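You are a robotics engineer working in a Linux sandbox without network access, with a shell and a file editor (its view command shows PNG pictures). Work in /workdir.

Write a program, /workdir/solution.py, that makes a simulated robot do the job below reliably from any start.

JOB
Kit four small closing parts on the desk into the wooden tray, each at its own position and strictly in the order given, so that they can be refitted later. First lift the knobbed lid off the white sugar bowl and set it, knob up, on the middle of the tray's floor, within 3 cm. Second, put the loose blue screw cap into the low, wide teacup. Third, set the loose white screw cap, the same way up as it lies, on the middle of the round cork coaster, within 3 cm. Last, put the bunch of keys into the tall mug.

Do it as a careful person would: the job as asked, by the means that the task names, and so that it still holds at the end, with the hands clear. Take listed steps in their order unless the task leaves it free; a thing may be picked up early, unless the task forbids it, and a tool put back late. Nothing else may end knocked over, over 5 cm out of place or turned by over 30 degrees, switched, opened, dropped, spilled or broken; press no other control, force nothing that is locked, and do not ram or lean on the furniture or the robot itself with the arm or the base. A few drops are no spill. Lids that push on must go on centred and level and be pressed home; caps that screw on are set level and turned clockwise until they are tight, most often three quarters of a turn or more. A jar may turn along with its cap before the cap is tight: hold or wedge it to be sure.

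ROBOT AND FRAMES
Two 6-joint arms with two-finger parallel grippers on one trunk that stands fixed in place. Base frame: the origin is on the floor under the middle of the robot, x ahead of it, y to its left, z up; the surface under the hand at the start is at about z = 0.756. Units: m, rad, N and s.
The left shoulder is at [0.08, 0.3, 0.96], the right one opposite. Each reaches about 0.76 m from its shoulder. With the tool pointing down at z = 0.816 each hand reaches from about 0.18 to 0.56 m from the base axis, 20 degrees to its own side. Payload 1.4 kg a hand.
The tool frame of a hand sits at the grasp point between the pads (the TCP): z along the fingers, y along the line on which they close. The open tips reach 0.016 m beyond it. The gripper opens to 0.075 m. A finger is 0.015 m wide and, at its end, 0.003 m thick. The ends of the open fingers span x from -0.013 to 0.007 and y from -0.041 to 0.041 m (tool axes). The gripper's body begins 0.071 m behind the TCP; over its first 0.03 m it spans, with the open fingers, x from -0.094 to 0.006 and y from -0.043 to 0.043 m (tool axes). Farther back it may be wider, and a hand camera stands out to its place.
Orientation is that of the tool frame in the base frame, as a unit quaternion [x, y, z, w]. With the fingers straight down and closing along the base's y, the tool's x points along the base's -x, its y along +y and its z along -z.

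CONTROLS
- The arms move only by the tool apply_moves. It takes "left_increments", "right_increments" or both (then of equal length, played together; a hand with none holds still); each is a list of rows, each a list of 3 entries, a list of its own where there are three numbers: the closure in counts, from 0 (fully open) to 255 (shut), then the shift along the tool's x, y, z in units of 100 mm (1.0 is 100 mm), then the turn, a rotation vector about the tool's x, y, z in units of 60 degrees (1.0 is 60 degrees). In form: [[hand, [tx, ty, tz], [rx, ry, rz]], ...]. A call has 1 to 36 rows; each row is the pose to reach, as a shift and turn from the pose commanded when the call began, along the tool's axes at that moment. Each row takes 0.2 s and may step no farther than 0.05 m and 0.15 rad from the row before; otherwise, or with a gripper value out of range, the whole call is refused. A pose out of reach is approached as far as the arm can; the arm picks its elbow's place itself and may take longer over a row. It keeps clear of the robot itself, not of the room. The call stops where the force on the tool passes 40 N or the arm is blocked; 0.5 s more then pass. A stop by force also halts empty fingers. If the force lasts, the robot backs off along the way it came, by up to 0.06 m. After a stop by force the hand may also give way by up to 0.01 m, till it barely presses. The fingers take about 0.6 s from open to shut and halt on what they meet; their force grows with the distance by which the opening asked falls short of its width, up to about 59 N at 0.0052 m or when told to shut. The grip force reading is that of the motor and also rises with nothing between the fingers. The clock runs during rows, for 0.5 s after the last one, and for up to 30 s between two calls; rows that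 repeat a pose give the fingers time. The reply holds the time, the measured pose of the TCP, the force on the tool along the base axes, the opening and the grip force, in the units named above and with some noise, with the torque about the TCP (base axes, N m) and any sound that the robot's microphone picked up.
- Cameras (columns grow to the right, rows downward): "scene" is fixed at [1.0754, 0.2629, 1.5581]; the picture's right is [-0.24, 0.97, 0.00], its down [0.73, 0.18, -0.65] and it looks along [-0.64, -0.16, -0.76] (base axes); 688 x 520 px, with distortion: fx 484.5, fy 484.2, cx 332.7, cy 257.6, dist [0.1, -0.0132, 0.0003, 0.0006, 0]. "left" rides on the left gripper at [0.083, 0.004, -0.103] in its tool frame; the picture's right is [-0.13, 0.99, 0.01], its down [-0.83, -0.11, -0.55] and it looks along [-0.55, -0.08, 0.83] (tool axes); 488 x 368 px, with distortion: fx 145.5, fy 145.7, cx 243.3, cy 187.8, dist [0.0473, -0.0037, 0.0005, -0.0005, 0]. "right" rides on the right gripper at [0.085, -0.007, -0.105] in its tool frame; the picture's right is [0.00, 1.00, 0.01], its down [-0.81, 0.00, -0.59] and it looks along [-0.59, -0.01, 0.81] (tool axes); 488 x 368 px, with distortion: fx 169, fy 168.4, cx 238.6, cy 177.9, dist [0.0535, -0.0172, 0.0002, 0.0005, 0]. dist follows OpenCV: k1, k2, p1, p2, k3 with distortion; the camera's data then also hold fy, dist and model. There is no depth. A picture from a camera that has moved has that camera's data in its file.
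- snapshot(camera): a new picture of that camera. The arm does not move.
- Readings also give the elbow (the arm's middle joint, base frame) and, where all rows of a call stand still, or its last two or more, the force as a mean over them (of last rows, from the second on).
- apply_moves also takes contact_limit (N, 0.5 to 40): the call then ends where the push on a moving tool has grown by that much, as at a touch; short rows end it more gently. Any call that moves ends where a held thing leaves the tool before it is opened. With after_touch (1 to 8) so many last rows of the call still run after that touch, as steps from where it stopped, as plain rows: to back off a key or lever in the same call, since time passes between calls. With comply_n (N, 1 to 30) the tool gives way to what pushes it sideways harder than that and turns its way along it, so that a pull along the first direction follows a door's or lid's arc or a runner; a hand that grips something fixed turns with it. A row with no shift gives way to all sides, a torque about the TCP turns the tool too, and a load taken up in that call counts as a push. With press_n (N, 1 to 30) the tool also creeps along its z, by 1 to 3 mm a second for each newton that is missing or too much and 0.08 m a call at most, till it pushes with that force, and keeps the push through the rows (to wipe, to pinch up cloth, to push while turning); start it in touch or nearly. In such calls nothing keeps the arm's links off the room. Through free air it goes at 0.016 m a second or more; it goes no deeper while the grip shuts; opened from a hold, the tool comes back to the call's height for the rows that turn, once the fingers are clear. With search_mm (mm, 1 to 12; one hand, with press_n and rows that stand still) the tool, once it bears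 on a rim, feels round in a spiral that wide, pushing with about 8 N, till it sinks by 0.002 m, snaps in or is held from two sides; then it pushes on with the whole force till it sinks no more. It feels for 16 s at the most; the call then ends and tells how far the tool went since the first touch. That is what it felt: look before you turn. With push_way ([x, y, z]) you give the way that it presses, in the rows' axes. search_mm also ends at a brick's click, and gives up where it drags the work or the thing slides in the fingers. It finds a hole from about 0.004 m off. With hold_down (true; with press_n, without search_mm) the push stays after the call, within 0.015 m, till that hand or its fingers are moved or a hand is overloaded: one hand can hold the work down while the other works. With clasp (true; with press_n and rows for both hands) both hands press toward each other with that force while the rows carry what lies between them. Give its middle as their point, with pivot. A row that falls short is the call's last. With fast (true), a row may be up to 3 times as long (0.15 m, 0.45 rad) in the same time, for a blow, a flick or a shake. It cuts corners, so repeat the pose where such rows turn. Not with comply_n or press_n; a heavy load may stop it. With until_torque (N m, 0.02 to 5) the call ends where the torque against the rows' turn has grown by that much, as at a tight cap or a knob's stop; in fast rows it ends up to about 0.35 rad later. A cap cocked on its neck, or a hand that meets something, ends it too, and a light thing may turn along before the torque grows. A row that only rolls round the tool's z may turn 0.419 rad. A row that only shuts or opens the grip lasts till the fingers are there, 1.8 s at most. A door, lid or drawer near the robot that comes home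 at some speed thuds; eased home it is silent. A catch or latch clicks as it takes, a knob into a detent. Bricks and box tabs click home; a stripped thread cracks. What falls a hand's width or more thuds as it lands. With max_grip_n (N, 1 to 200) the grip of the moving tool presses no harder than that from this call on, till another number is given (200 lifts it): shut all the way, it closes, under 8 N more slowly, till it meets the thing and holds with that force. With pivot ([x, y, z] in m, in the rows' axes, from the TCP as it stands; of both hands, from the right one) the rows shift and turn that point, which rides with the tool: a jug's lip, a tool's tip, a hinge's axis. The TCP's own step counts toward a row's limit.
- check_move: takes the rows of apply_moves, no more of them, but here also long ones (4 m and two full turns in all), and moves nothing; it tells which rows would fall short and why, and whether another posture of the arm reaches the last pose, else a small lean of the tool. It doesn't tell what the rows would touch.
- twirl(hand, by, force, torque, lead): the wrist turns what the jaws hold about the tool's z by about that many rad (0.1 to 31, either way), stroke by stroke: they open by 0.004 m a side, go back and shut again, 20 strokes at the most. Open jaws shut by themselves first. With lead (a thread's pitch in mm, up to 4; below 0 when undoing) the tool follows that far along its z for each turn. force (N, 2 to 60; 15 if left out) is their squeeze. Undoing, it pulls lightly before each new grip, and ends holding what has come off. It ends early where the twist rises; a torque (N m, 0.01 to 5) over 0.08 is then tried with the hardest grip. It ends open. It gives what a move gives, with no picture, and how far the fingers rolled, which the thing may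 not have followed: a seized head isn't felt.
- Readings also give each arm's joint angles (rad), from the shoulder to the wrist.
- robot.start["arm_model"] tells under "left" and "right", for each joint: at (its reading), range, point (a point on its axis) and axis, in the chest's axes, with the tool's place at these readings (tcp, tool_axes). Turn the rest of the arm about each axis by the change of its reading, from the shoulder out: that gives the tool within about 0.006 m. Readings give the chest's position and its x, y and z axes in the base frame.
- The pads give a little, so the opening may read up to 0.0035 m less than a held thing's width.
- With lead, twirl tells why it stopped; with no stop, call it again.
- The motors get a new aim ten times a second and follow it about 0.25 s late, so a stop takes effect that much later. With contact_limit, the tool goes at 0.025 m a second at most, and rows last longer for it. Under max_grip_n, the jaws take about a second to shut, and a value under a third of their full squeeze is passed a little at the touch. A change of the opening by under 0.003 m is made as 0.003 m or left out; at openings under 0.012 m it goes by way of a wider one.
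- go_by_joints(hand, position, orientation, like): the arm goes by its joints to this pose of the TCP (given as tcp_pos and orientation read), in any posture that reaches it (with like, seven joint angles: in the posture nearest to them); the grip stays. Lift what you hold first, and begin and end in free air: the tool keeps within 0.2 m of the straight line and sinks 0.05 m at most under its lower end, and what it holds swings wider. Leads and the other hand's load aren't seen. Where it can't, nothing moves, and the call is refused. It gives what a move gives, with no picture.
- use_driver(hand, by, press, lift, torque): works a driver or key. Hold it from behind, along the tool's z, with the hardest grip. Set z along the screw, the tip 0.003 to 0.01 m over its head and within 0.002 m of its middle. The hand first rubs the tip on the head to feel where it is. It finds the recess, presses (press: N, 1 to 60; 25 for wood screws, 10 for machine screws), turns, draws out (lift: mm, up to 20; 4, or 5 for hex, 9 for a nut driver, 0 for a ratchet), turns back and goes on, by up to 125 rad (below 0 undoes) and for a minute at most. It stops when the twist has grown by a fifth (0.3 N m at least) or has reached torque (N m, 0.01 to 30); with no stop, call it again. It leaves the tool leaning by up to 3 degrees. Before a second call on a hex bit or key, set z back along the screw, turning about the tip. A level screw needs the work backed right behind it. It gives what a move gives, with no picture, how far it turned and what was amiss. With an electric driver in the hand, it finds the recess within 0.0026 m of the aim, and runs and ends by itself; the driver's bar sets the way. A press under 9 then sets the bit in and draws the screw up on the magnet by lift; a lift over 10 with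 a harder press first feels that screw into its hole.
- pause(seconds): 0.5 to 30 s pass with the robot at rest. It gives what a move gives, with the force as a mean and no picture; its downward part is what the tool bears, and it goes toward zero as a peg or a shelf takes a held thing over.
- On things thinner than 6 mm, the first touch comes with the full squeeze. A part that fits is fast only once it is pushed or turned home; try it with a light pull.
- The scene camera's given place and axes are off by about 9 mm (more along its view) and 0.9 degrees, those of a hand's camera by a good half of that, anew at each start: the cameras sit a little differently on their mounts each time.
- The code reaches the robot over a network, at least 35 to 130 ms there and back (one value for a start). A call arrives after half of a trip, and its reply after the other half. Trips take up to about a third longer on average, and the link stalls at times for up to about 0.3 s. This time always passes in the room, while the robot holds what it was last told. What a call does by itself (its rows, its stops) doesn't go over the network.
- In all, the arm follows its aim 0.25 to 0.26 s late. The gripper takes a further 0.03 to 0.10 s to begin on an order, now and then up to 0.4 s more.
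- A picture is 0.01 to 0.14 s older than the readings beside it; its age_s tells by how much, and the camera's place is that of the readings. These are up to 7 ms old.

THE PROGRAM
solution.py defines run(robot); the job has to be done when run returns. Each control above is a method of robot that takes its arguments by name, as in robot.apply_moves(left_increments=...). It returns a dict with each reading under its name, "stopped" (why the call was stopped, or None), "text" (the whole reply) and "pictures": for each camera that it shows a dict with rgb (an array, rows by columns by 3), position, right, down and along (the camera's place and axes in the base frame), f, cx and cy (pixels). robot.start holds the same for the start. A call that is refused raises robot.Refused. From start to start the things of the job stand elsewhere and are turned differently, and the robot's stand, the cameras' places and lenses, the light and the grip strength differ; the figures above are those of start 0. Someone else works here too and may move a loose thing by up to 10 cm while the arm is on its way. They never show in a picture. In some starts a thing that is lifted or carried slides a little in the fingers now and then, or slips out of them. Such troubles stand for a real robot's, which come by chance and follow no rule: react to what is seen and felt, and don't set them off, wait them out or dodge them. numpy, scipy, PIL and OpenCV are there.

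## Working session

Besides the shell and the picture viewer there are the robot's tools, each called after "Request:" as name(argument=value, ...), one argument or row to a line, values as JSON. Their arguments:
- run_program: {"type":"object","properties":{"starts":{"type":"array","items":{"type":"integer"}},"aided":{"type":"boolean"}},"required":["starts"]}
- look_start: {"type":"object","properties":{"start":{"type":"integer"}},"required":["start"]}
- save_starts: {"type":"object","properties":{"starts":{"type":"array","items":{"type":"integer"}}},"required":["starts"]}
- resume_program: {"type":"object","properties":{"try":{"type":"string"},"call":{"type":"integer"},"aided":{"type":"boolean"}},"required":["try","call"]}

Start 0 reads:
time_s: 0.0
left_tcp_pos: [0.3965, 0.2998, 0.8851]
left_orientation: [0.005, 1.0, 0.003, -0.001]
left_contact_force: [-0.7, -0.6, -0.3]
left_wrist_torque: [0.0, -0.01, -0.01]
left_finger_gap: 0.075
left_grip_force: 0.0
left_joint angles: [0.005, 0.466, 0.0, 1.628, 1.049, 1.578, -0.005]
left_elbow: [0.199, 0.2991, 1.1961]
right_tcp_pos: [0.3963, -0.3025, 0.8844]
right_orientation: [-0.001, 1.0, -0.003, -0.001]
right_contact_force: [-0.5, 0.2, -1.2]
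right_wrist_torque: [0.0, -0.04, 0.01]
right_finger_gap: 0.075
right_grip_force: 0.0
right_joint angles: [-0.003, 0.468, 0.0, 1.63, 1.047, 1.578, -0.005]
right_elbow: [0.1991, -0.2999, 1.1961]
chest position: [0.0002, 0.0, 0.9599]
chest axes: [[1.0, 0.0, 0.0], [0.0, 1.0, 0.0], [0.0, 0.0, 1.0]]
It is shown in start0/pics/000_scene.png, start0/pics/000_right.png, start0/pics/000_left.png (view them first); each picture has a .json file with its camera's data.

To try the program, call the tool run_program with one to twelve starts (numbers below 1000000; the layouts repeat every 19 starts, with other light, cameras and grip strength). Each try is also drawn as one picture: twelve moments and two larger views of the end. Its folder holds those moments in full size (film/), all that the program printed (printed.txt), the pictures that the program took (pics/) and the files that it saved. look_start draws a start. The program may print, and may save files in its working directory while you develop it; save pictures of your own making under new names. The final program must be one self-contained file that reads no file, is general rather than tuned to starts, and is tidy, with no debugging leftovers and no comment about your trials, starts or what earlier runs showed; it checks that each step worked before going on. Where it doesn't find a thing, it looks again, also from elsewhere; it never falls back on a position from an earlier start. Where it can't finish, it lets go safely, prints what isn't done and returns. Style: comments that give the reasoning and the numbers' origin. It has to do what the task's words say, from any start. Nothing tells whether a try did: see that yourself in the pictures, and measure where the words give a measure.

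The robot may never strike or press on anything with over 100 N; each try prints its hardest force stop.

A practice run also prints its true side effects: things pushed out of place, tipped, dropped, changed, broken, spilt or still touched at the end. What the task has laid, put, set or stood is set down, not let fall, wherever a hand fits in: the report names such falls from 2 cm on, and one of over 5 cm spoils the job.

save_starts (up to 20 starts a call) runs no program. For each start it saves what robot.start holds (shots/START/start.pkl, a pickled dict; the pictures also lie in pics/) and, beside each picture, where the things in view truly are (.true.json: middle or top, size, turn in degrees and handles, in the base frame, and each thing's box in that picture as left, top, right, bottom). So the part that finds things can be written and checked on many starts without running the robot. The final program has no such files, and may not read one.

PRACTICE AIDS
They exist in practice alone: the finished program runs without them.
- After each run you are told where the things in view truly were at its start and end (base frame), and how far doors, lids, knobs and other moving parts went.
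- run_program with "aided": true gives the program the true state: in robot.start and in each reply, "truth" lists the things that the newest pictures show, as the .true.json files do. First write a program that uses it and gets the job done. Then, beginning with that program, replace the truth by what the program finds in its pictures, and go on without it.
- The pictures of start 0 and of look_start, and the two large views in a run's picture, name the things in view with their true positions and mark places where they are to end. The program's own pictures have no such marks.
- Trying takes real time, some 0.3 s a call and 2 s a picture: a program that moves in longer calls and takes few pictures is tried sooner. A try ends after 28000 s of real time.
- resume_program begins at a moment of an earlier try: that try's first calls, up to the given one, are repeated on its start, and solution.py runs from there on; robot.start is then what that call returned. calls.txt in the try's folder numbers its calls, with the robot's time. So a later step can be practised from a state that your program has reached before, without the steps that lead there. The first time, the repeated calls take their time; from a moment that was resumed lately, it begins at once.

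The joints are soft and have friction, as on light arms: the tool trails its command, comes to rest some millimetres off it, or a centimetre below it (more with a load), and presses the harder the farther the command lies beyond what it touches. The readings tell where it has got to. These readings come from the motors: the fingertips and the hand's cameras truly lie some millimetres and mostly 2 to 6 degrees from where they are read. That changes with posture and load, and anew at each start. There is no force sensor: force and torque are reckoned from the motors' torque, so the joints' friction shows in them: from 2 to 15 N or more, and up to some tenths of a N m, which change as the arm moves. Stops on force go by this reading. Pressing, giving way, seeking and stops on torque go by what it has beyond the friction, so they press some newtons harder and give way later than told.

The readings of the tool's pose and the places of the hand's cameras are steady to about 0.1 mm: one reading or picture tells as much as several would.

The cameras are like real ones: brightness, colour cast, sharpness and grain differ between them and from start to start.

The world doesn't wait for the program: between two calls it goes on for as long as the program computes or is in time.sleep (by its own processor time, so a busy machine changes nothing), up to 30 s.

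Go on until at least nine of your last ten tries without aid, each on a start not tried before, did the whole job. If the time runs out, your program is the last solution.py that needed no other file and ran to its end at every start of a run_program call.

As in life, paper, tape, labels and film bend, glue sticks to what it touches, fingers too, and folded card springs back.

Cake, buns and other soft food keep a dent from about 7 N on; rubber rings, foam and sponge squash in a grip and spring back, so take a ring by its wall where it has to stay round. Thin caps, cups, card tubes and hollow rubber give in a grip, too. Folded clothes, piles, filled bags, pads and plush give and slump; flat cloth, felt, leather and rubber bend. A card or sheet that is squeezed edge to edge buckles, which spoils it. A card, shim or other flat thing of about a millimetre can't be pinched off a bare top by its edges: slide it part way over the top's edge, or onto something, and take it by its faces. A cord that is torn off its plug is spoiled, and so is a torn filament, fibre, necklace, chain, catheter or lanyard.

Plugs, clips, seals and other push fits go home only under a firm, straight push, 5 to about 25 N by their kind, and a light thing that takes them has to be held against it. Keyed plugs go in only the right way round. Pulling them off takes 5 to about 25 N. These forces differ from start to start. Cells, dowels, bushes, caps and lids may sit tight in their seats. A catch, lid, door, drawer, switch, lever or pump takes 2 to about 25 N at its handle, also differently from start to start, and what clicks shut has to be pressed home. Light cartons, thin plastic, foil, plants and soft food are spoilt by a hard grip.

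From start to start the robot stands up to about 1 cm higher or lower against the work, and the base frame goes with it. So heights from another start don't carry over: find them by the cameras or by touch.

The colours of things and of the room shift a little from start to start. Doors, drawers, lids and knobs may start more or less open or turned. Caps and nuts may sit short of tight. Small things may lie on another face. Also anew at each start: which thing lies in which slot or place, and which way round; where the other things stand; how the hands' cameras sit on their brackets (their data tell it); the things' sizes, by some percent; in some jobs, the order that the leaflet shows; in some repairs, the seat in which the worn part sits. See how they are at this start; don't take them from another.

```bash
cd /workdir; ls -laR . | head -60; cat start0/pics/*.json; nproc; free -g; python3 -c "import cv2, numpy, scipy; print(cv2.__version__, numpy.__version__, scipy.__version__)"; python3 --version; pip list 2>/dev/null
```

```text
.:
total 16
drwxr-xr-x  4 agent agent 4096 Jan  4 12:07 .
drwxr-xr-x 22 root  root  4096 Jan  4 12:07 ..
drwxr-xr-x  2 agent agent 4096 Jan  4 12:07 pics
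drwxr-xr-x  3 agent agent 4096 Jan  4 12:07 start0

./pics:
total 8
drwxr-xr-x 2 agent agent 4096 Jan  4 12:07 .
drwxr-xr-x 4 agent agent 4096 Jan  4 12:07 ..

./start0:
total 12
drwxr-xr-x 3 agent agent 4096 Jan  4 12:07 .
drwxr-xr-x 4 agent agent 4096 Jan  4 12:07 ..
drwxr-xr-x 2 agent agent 4096 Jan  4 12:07 pics

./start0/pics:
total 1084
drwxr-xr-x 2 agent agent   4096 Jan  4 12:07 .
drwxr-xr-x 3 agent agent   4096 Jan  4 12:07 ..
-rw-r--r-- 1 agent agent    278 Jan  1  1970 000_left.json
-rw-r--r-- 1 agent agent 227433 Jan  1  1970 000_left.png
-rw-r--r-- 1 agent agent    277 Jan  1  1970 000_right.json
-rw-r--r-- 1 agent agent 270708 Jan  1  1970 000_right.png
-rw-r--r-- 1 agent agent    272 Jan  1  1970 000_scene.json
-rw-r--r-- 1 agent agent 583124 Jan  1  1970 000_scene.png
{"position": [0.3127, 0.3037, 0.9878], "right": [0.1427, 0.9897, 0.0011], "down": [0.8254, -0.1196, 0.5516], "along": [0.5461, -0.0778, -0.8341], "f": 145.5, "cx": 243.3, "cy": 187.8, "fy": 145.7, "dist": [0.0473, -0.0037, 0.0005, -0.0005, 0], "model": "radial", "age_s": 0.017}{"position": [0.3111, -0.3087, 0.9891], "right": [0.0011, 0.9999, -0.0136], "down": [0.808, 0.0072, 0.5892], "along": [0.5892, -0.0117, -0.8079], "f": 169.0, "cx": 238.6, "cy": 177.9, "fy": 168.4, "dist": [0.0535, -0.0172, 0.0002, 0.0005, 0], "model": "radial", "age_s": 0.018}{"position": [1.0754, 0.2629, 1.5581], "right": [-0.2375, 0.9714, 0.0], "down": [0.7344, 0.1796, -0.6545], "along": [-0.6358, -0.1554, -0.756], "f": 484.5, "cx": 332.7, "cy": 257.6, "fy": 484.2, "dist": [0.1, -0.0132, 0.0003, 0.0006, 0], "model": "radial", "age_s": 0.077}2
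               total        used        free      shared  buff/cache   available
Mem:               3           0           3           0           0           3
Swap:              0           0           0
4.12.0 2.3.5 1.16.1
Python 3.13.15
```

View /workdir/start0/pics/000_scene.png

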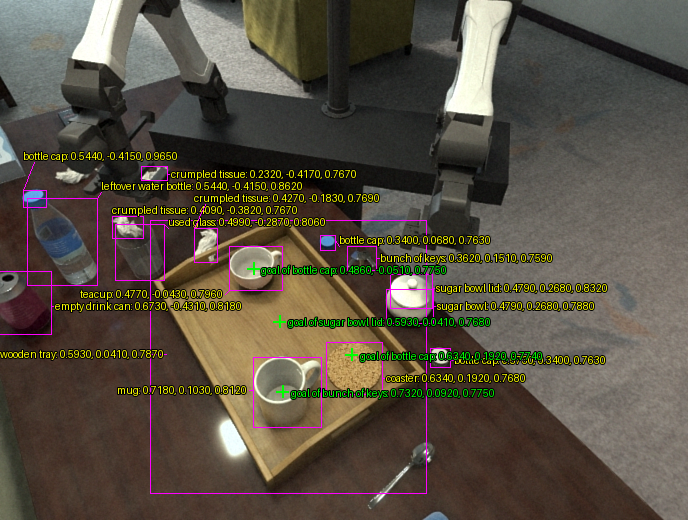

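View /workdir/start0/pics/000_left.png

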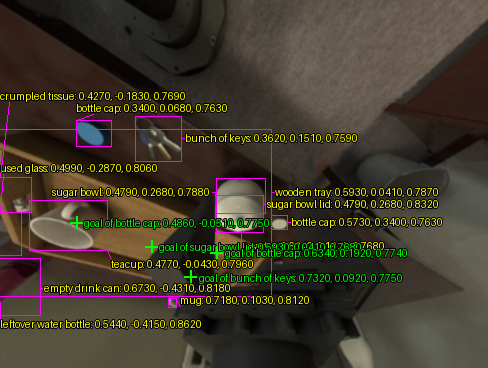

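View /workdir/start0/pics/000_right.png

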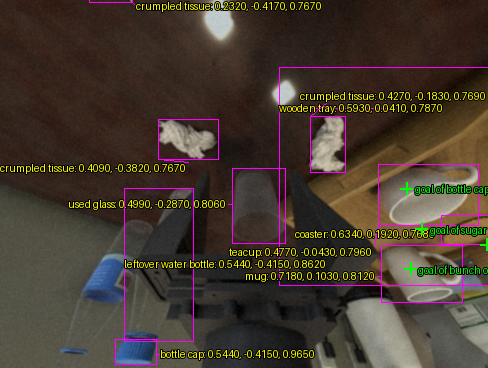

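Request:
save_starts(
  starts=[0,1,2,3,4,5,6,7,8,9,10,11,12,13,14,15,16,17,18,19],
)

```text
shots/0: start.pkl, pics/000_scene.true.json, pics/000_right.true.json, pics/000_left.true.json
shots/1: start.pkl, pics/000_scene.true.json, pics/000_right.true.json, pics/000_left.true.json
shots/2: start.pkl, pics/000_scene.true.json, pics/000_right.true.json, pics/000_left.true.json
shots/3: start.pkl, pics/000_scene.true.json, pics/000_right.true.json, pics/000_left.true.json
shots/4: start.pkl, pics/000_scene.true.json, pics/000_right.true.json, pics/000_left.true.json
shots/5: start.pkl, pics/000_scene.true.json, pics/000_right.true.json, pics/000_left.true.json
shots/6: start.pkl, pics/000_scene.true.json, pics/000_right.true.json, pics/000_left.true.json
shots/7: start.pkl, pics/000_scene.true.json, pics/000_right.true.json, pics/000_left.true.json
shots/8: start.pkl, pics/000_scene.true.json, pics/000_right.true.json, pics/000_left.true.json
shots/9: start.pkl, pics/000_scene.true.json, pics/000_right.true.json, pics/000_left.true.json
shots/10: start.pkl, pics/000_scene.true.json, pics/000_right.true.json, pics/000_left.true.json
shots/11: start.pkl, pics/000_scene.true.json, pics/000_right.true.json, pics/000_left.true.json
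shots/12: start.pkl, pics/000_scene.true.json, pics/000_right.true.json, pics/000_left.true.json
shots/13: start.pkl, pics/000_scene.true.json, pics/000_right.true.json, pics/000_left.true.json
shots/14: start.pkl, pics/000_scene.true.json, pics/000_right.true.json, pics/000_left.true.json
shots/15: start.pkl, pics/000_scene.true.json, pics/000_right.true.json, pics/000_left.true.json
shots/16: start.pkl, pics/000_scene.true.json, pics/000_right.true.json, pics/000_left.true.json
shots/17: start.pkl, pics/000_scene.true.json, pics/000_right.true.json, pics/000_left.true.json
shots/18: start.pkl, pics/000_scene.true.json, pics/000_right.true.json, pics/000_left.true.json
shots/19: start.pkl, pics/000_scene.true.json, pics/000_right.true.json, pics/000_left.true.json
```

```bash
cd /workdir; ls shots/0 shots/0/pics; cat shots/0/pics/000_scene.true.json; python3 -c "
import pickle
d=pickle.load(open('shots/0/start.pkl','rb'))
for k,v in d.items():
    if k=='pictures':
        for c,p in v.items(): print(c,{a:(b if a!='rgb' else b.shape) for a,b in p.items()})
    else: print(k,repr(v))
"; python3 -c "import torch" ; python3 -c "import sklearn"; python3 -c "import matplotlib"; which gcc g++ cc; python3 -c "help('modules')" 2>/dev/null | tail -70
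```

```text
shots/0:
pics
start.pkl

shots/0/pics:
000_left.json
000_left.png
000_left.true.json
000_right.json
000_right.png
000_right.true.json
000_scene.json
000_scene.png
000_scene.true.json
{"time_s": 0.0, "things": [{"name": "sugar bowl lid", "centre": [0.479, 0.268, 0.832], "size": [0.078, 0.078, 0.036], "yaw": 44.0, "tilt": 0, "foot_top_z": [0.814, 0.85], "handles": [[0.479, 0.268, 0.845]], "box": [390, 274, 432, 308]}, {"name": "wooden tray", "centre": [0.593, 0.041, 0.787], "size": [0.46, 0.31, 0.062], "yaw": -132.0, "tilt": 0, "foot_top_z": [0.756, 0.818], "handles": [[0.742, 0.209, 0.811], [0.444, -0.127, 0.811]], "box": [150, 220, 426, 493]}, {"name": "bottle cap", "centre": [0.34, 0.068, 0.763], "size": [0.033, 0.033, 0.014], "yaw": 143.0, "tilt": 0, "foot_top_z": [0.756, 0.77], "box": [320, 235, 335, 250]}, {"name": "teacup", "centre": [0.477, -0.043, 0.796], "size": [0.112, 0.086, 0.062], "yaw": 138.0, "tilt": 0, "foot_top_z": [0.765, 0.827], "handles": [[0.437, -0.008, 0.805]], "box": [229, 246, 282, 290]}, {"name": "bottle cap", "centre": [0.573, 0.34, 0.763], "size": [0.033, 0.033, 0.014], "yaw": 136.0, "tilt": 0, "foot_top_z": [0.756, 0.77], "box": [430, 348, 450, 367]}, {"name": "coaster", "centre": [0.634, 0.192, 0.768], "size": [0.1, 0.1, 0.006], "yaw": 138.0, "tilt": 0, "foot_top_z": [0.765, 0.771], "box": [326, 342, 382, 394]}, {"name": "bunch of keys", "centre": [0.362, 0.151, 0.759], "size": [0.07, 0.064, 0.007], "yaw": 9.0, "tilt": 0, "foot_top_z": [0.756, 0.762], "box": [347, 246, 376, 270]}, {"name": "mug", "centre": [0.718, 0.103, 0.812], "size": [0.116, 0.078, 0.095], "yaw": 138.0, "tilt": 0, "foot_top_z": [0.765, 0.86], "handles": [[0.678, 0.139, 0.82]], "box": [253, 357, 321, 427]}, {"name": "sugar bowl", "centre": [0.479, 0.268, 0.788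], "size": [0.089, 0.089, 0.065], "yaw": 150.0, "tilt": 0, "foot_top_z": [0.756, 0.821], "box": [386, 289, 433, 323]}, {"name": "used glass", "centre": [0.499, -0.287, 0.806], "size": [0.072, 0.07, 0.1], "yaw": 170.0, "tilt": 0, "foot_top_z": [0.756, 0.856], "box": [115, 224, 164, 280]}, {"name": "crumpled tissue", "centre": [0.409, -0.382, 0.767], "corners": [[0.388, -0.404, 0.775], [0.41, -0.408, 0.77], [0.427, -0.377, 0.765], [0.406, -0.35, 0.766]], "top_z": 0.781, "box": [112, 216, 143, 238]}, {"name": "crumpled tissue", "centre": [0.427, -0.183, 0.769], "corners": [[0.384, -0.195, 0.771], [0.455, -0.187, 0.771], [0.456, -0.161, 0.768], [0.38, -0.184, 0.768]], "top_z": 0.784, "box": [194, 228, 217, 262]}, {"name": "leftover water bottle", "centre": [0.544, -0.415, 0.862], "size": [0.062, 0.062, 0.213], "yaw": -120.0, "tilt": 0, "foot_top_z": [0.756, 0.969], "box": [27, 198, 97, 285]}, {"name": "bottle cap", "centre": [0.544, -0.415, 0.965], "size": [0.033, 0.033, 0.014], "yaw": -120.0, "tilt": 0, "foot_top_z": [0.958, 0.972], "box": [23, 190, 46, 207]}, {"name": "crumpled tissue", "centre": [0.232, -0.417, 0.767], "corners": [[0.199, -0.4, 0.769], [0.247, -0.439, 0.768], [0.265, -0.428, 0.769], [0.213, -0.388, 0.768]], "top_z": 0.782, "box": [141, 166, 167, 180]}, {"name": "empty drink can", "centre": [0.673, -0.431, 0.818], "size": [0.065, 0.065, 0.124], "yaw": -94.0, "tilt": 0, "foot_top_z": [0.756, 0.88], "box": [-18, 271, 51, 334]}]}stopped None
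text 'time_s: 0.0\nleft_tcp_pos: [0.3965, 0.2998, 0.8851]\nleft_orientation: [0.005, 1.0, 0.003, -0.001]\nleft_contact_force: [-0.7, -0.6, -0.3]\nleft_wrist_torque: [0.0, -0.01, -0.01]\nleft_finger_gap: 0.075\nleft_grip_force: 0.0\nleft_joint angles: [0.005, 0.466, 0.0, 1.628, 1.049, 1.578, -0.005]\nleft_elbow: [0.199, 0.2991, 1.1961]\nright_tcp_pos: [0.3963, -0.3025, 0.8844]\nright_orientation: [-0.001, 1.0, -0.003, -0.001]\nright_contact_force: [-0.5, 0.2, -1.2]\nright_wrist_torque: [0.0, -0.04, 0.01]\nright_finger_gap: 0.075\nright_grip_force: 0.0\nright_joint angles: [-0.003, 0.468, 0.0, 1.63, 1.047, 1.578, -0.005]\nright_elbow: [0.1991, -0.2999, 1.1961]\nchest position: [0.0002, 0.0, 0.9599]\nchest axes: [[1.0, 0.0, 0.0], [0.0, 1.0, 0.0], [0.0, 0.0, 1.0]]'
time_s 0.0
left_tcp_pos [0.3965, 0.2998, 0.8851]
left_orientation [0.005, 1.0, 0.003, -0.001]
left_contact_force [-0.7, -0.6, -0.3]
left_wrist_torque [0.0, -0.01, -0.01]
left_finger_gap 0.075
left_grip_force 0.0
left_joint angles [0.005, 0.466, 0.0, 1.628, 1.049, 1.578, -0.005]
left_elbow [0.199, 0.2991, 1.1961]
right_tcp_pos [0.3963, -0.3025, 0.8844]
right_orientation [-0.001, 1.0, -0.003, -0.001]
right_contact_force [-0.5, 0.2, -1.2]
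right_wrist_torque [0.0, -0.04, 0.01]
right_finger_gap 0.075
right_grip_force 0.0
right_joint angles [-0.003, 0.468, 0.0, 1.63, 1.047, 1.578, -0.005]
right_elbow [0.1991, -0.2999, 1.1961]
chest position [0.0002, 0.0, 0.9599]
chest axes [[1.0, 0.0, 0.0], [0.0, 1.0, 0.0], [0.0, 0.0, 1.0]]
scene {'position': array([1.0754, 0.2629, 1.5581]), 'right': array([-0.2375,  0.9714,  0.    ]), 'down': array([ 0.7344,  0.1796, -0.6545]), 'along': array([-0.6358, -0.1554, -0.756 ]), 'f': 484.5, 'cx': 332.7, 'cy': 257.6, 'fy': 484.2, 'dist': array([ 0.1   , -0.0132,  0.0003,  0.0006,  0.    ]), 'model': 'radial', 'age_s': 0.077, 'rgb': (520, 688, 3)}
right {'position': array([ 0.3111, -0.3087,  0.9891]), 'right': array([ 0.0011,  0.9999, -0.0136]), 'down': array([0.808 , 0.0072, 0.5892]), 'along': array([ 0.5892, -0.0117, -0.8079]), 'f': 169.0, 'cx': 238.6, 'cy': 177.9, 'fy': 168.4, 'dist': array([ 0.0535, -0.0172,  0.0002,  0.0005,  0.    ]), 'model': 'radial', 'age_s': 0.018, 'rgb': (368, 488, 3)}
left {'position': array([0.3127, 0.3037, 0.9878]), 'right': array([0.1427, 0.9897, 0.0011]), 'down': array([ 0.8254, -0.1196,  0.5516]), 'along': array([ 0.5461, -0.0778, -0.8341]), 'f': 145.5, 'cx': 243.3, 'cy': 187.8, 'fy': 145.7, 'dist': array([ 0.0473, -0.0037,  0.0005, -0.0005,  0.    ]), 'model': 'radial', 'age_s': 0.017, 'rgb': (368, 488, 3)}
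arm_model {'left': {'at': [0.00489, 0.46653, 0.0, 1.62804, 1.04824, 1.5783, -0.00524], 'range': [[-2.58309, 3.01942], [-1.53589, 2.05949], [0.0, 0.0], [0.03491, 3.05433], [-1.53589, 1.53589], [0.03491, 3.10669], [-2.05949, 2.05949]], 'point': [[0.06, 0.3, -0.0409], [0.08, 0.2999, 0.0], [0.08, 0.2999, 0.0], [0.1987, 0.2993, 0.2358], [0.4409, 0.2981, 0.1652], [0.4803, 0.298, 0.0912], [0.4408, 0.2984, 0.0559]], 'axis': [[0.0, 0.0, -1.0], [0.0048, 1.0, 0.0], [0.0, 0.0, 0.0], [0.0048, 1.0, 0.0], [0.0048, 1.0, 0.0], [1.0, -0.0048, -0.0012], [0.0011, -0.0075, 1.0]], 'slides': [False, False, False, False, False, False, False], 'tcp': [0.3966, 0.2999, -0.075], 'tool_axes': [[-1.0, 0.0101, 0.0012], [0.0101, 0.9999, 0.0074], [-0.0011, 0.0075, -1.0]]}, 'right': {'at': [-0.00332, 0.46722, 0.0, 1.62961, 1.0472, 1.57743, -0.00541], 'range': [[-2.58309, 3.01942], [-1.53589, 2.05949], [0.0, 0.0], [0.03491, 3.05433], [-1.53589, 1.53589], [0.03491, 3.10669], [-2.05949, 2.05949]], 'point': [[0.06, -0.3, -0.0409], [0.08, -0.3, 0.0], [0.08, -0.3, 0.0], [0.1989, -0.3004, 0.2357], [0.4409, -0.3012, 0.1646], [0.4802, -0.3014, 0.0905], [0.4406, -0.3015, 0.0553]], 'axis': [[0.0, 0.0, 1.0], [0.0032, 1.0, 0.0], [0.0, 0.0, 0.0], [0.0032, 1.0, 0.0], [0.0032, 1.0, 0.0], [-1.0, 0.0032, 0.0025], [-0.0026, -0.0067, -1.0]], 'slides': [False, False, False, False, False, False, False], 'tcp': [0.3963, -0.3024, -0.0756], 'tool_axes': [[-1.0, -0.0021, 0.0026], [-0.0021, 1.0, -0.0067], [-0.0026, -0.0067, -1.0]]}}
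_blake2             _testclinic_limited gettext             shlex
_bz2                _testexternalinspection glfw                shutil
_codecs             _testimportmultiple glob                signal
_codecs_cn          _testinternalcapi   graphlib            site
_codecs_hk          _testlimitedcapi    grp                 smtplib
_codecs_iso2022     _testmultiphase     gzip                socket
_codecs_jp          _testsinglephase    hashlib             socketserver
_codecs_kr          _thread             heapq               sqlite3
_codecs_tw          _threading_local    hmac                sre_compile
_collections        _tokenize           html                sre_constants
_collections_abc    _tracemalloc        http                sre_parse
_colorize           _typing             idlelib             ssl
_compat_pickle      _uuid               imaplib             stat
_compression        _warnings           importlib           statistics
_contextvars        _weakref            importlib_resources string
_csv                _weakrefset         inspect             stringprep
_ctypes             _xxtestfuzz         io                  struct
_ctypes_test        _zoneinfo           ipaddress           subprocess
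_curses             abc                 itertools           symtable
_curses_panel       absl                json                sys
_datetime           antigravity         keyword             sysconfig
_dbm                argparse            linecache           syslog
_decimal            array               locale              tabnanny
_elementtree        ast                 logging             tarfile
_functools          asyncio             lzma                tempfile
_gdbm               atexit              mailbox             termios
_hashlib            base64              marshal             test
_heapq              bdb                 math                textwrap
_imp                binascii            mimetypes           this
_interpchannels     bisect              mmap                threading
_interpqueues       builtins            modulefinder        time
_interpreters       bz2                 mujoco              timeit
_io                 cProfile            multiprocessing     tkinter
_ios_support        calendar            netrc               token
_json               cmath               ntpath              tokenize
_locale             cmd                 nturl2path          tomllib
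_lsprof             code                numbers             trace
_lzma               codecs              numpy               traceback
_markupbase         codeop              opcode              tracemalloc
_md5                collections         operator            tty
_multibytecodec     colorsys            optparse            turtle
_multiprocessing    compileall          os                  turtledemo
_opcode             concurrent          pathlib             types
_opcode_metadata    configparser        pdb                 typing
_operator           contextlib          pickle              typing_extensions
_osx_support        contextvars         pickletools         unicodedata
_pickle             copy                pkgutil             unittest
_posixshmem         copyreg             platform            urllib
_posixsubprocess    csv                 plistlib            uuid
_py_abc             ctypes              poplib              venv
_pydatetime         curses              posix               warnings
_pydecimal          cv2                 posixpath           wave
_pyio               dataclasses         pprint              weakref
_pylong             datetime            profile             webbrowser
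_pyrepl             dbm                 pstats              wsgiref
_queue              decimal             pty                 xml
_random             difflib             pwd                 xmlrpc
_sha1               dis                 py_compile          xxlimited
_sha2               doctest             pyclbr              xxlimited_35
_sha3               email               pydoc               xxsubtype
_signal             encodings           pydoc_data          zipapp
_sitebuiltins       ensurepip           pyexpat             zipfile
_socket             enum                queue               zipimport
_sqlite3            errno               quopri              zipp
_sre                etils               random              zlib
_ssl                faulthandler        re                  zoneinfo

Enter any module name to get more help.  Or, type "modules spam" to search
for modules whose name or summary contain the string "spam".
Traceback (most recent call last):
  File "<string>", line 1, in <module>
    import torch
ModuleNotFoundError: No module named 'torch'
Traceback (most recent call last):
  File "<string>", line 1, in <module>
    import sklearn
ModuleNotFoundError: No module named 'sklearn'
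Traceback (most recent call last):
  File "<string>", line 1, in <module>
    import matplotlib
ModuleNotFoundError: No module named 'matplotlib'
which: no gcc in (/usr/local/sbin:/usr/local/bin:/usr/sbin:/usr/bin:/sbin:/bin)
which: no g++ in (/usr/local/sbin:/usr/local/bin:/usr/sbin:/usr/bin:/sbin:/bin)
which: no cc in (/usr/local/sbin:/usr/local/bin:/usr/sbin:/usr/bin:/sbin:/bin)
```

```bash
cd /workdir; mkdir -p v; python3 -c "
import cv2,numpy as np
for k in range(0,20,4):
    ims=[cv2.imread(f'shots/{i}/pics/000_scene.png') for i in range(k,k+4)]
    print([i.shape for i in ims])
    for j,im in enumerate(ims): cv2.putText(im,str(k+j),(5,25),0,1,(0,255,255),2)
    cv2.imwrite(f'v/sc{k}.png',np.vstack([np.hstack(ims[:2]),np.hstack(ims[2:])]))
"
```

```text
[(520, 688, 3), (520, 688, 3), (520, 688, 3), (520, 688, 3)]
[(520, 688, 3), (520, 688, 3), (520, 688, 3), (520, 688, 3)]
[(520, 688, 3), (520, 688, 3), (520, 688, 3), (520, 688, 3)]
[(520, 688, 3), (520, 688, 3), (520, 688, 3), (520, 688, 3)]
[(520, 688, 3), (520, 688, 3), (520, 688, 3), (520, 688, 3)]
```

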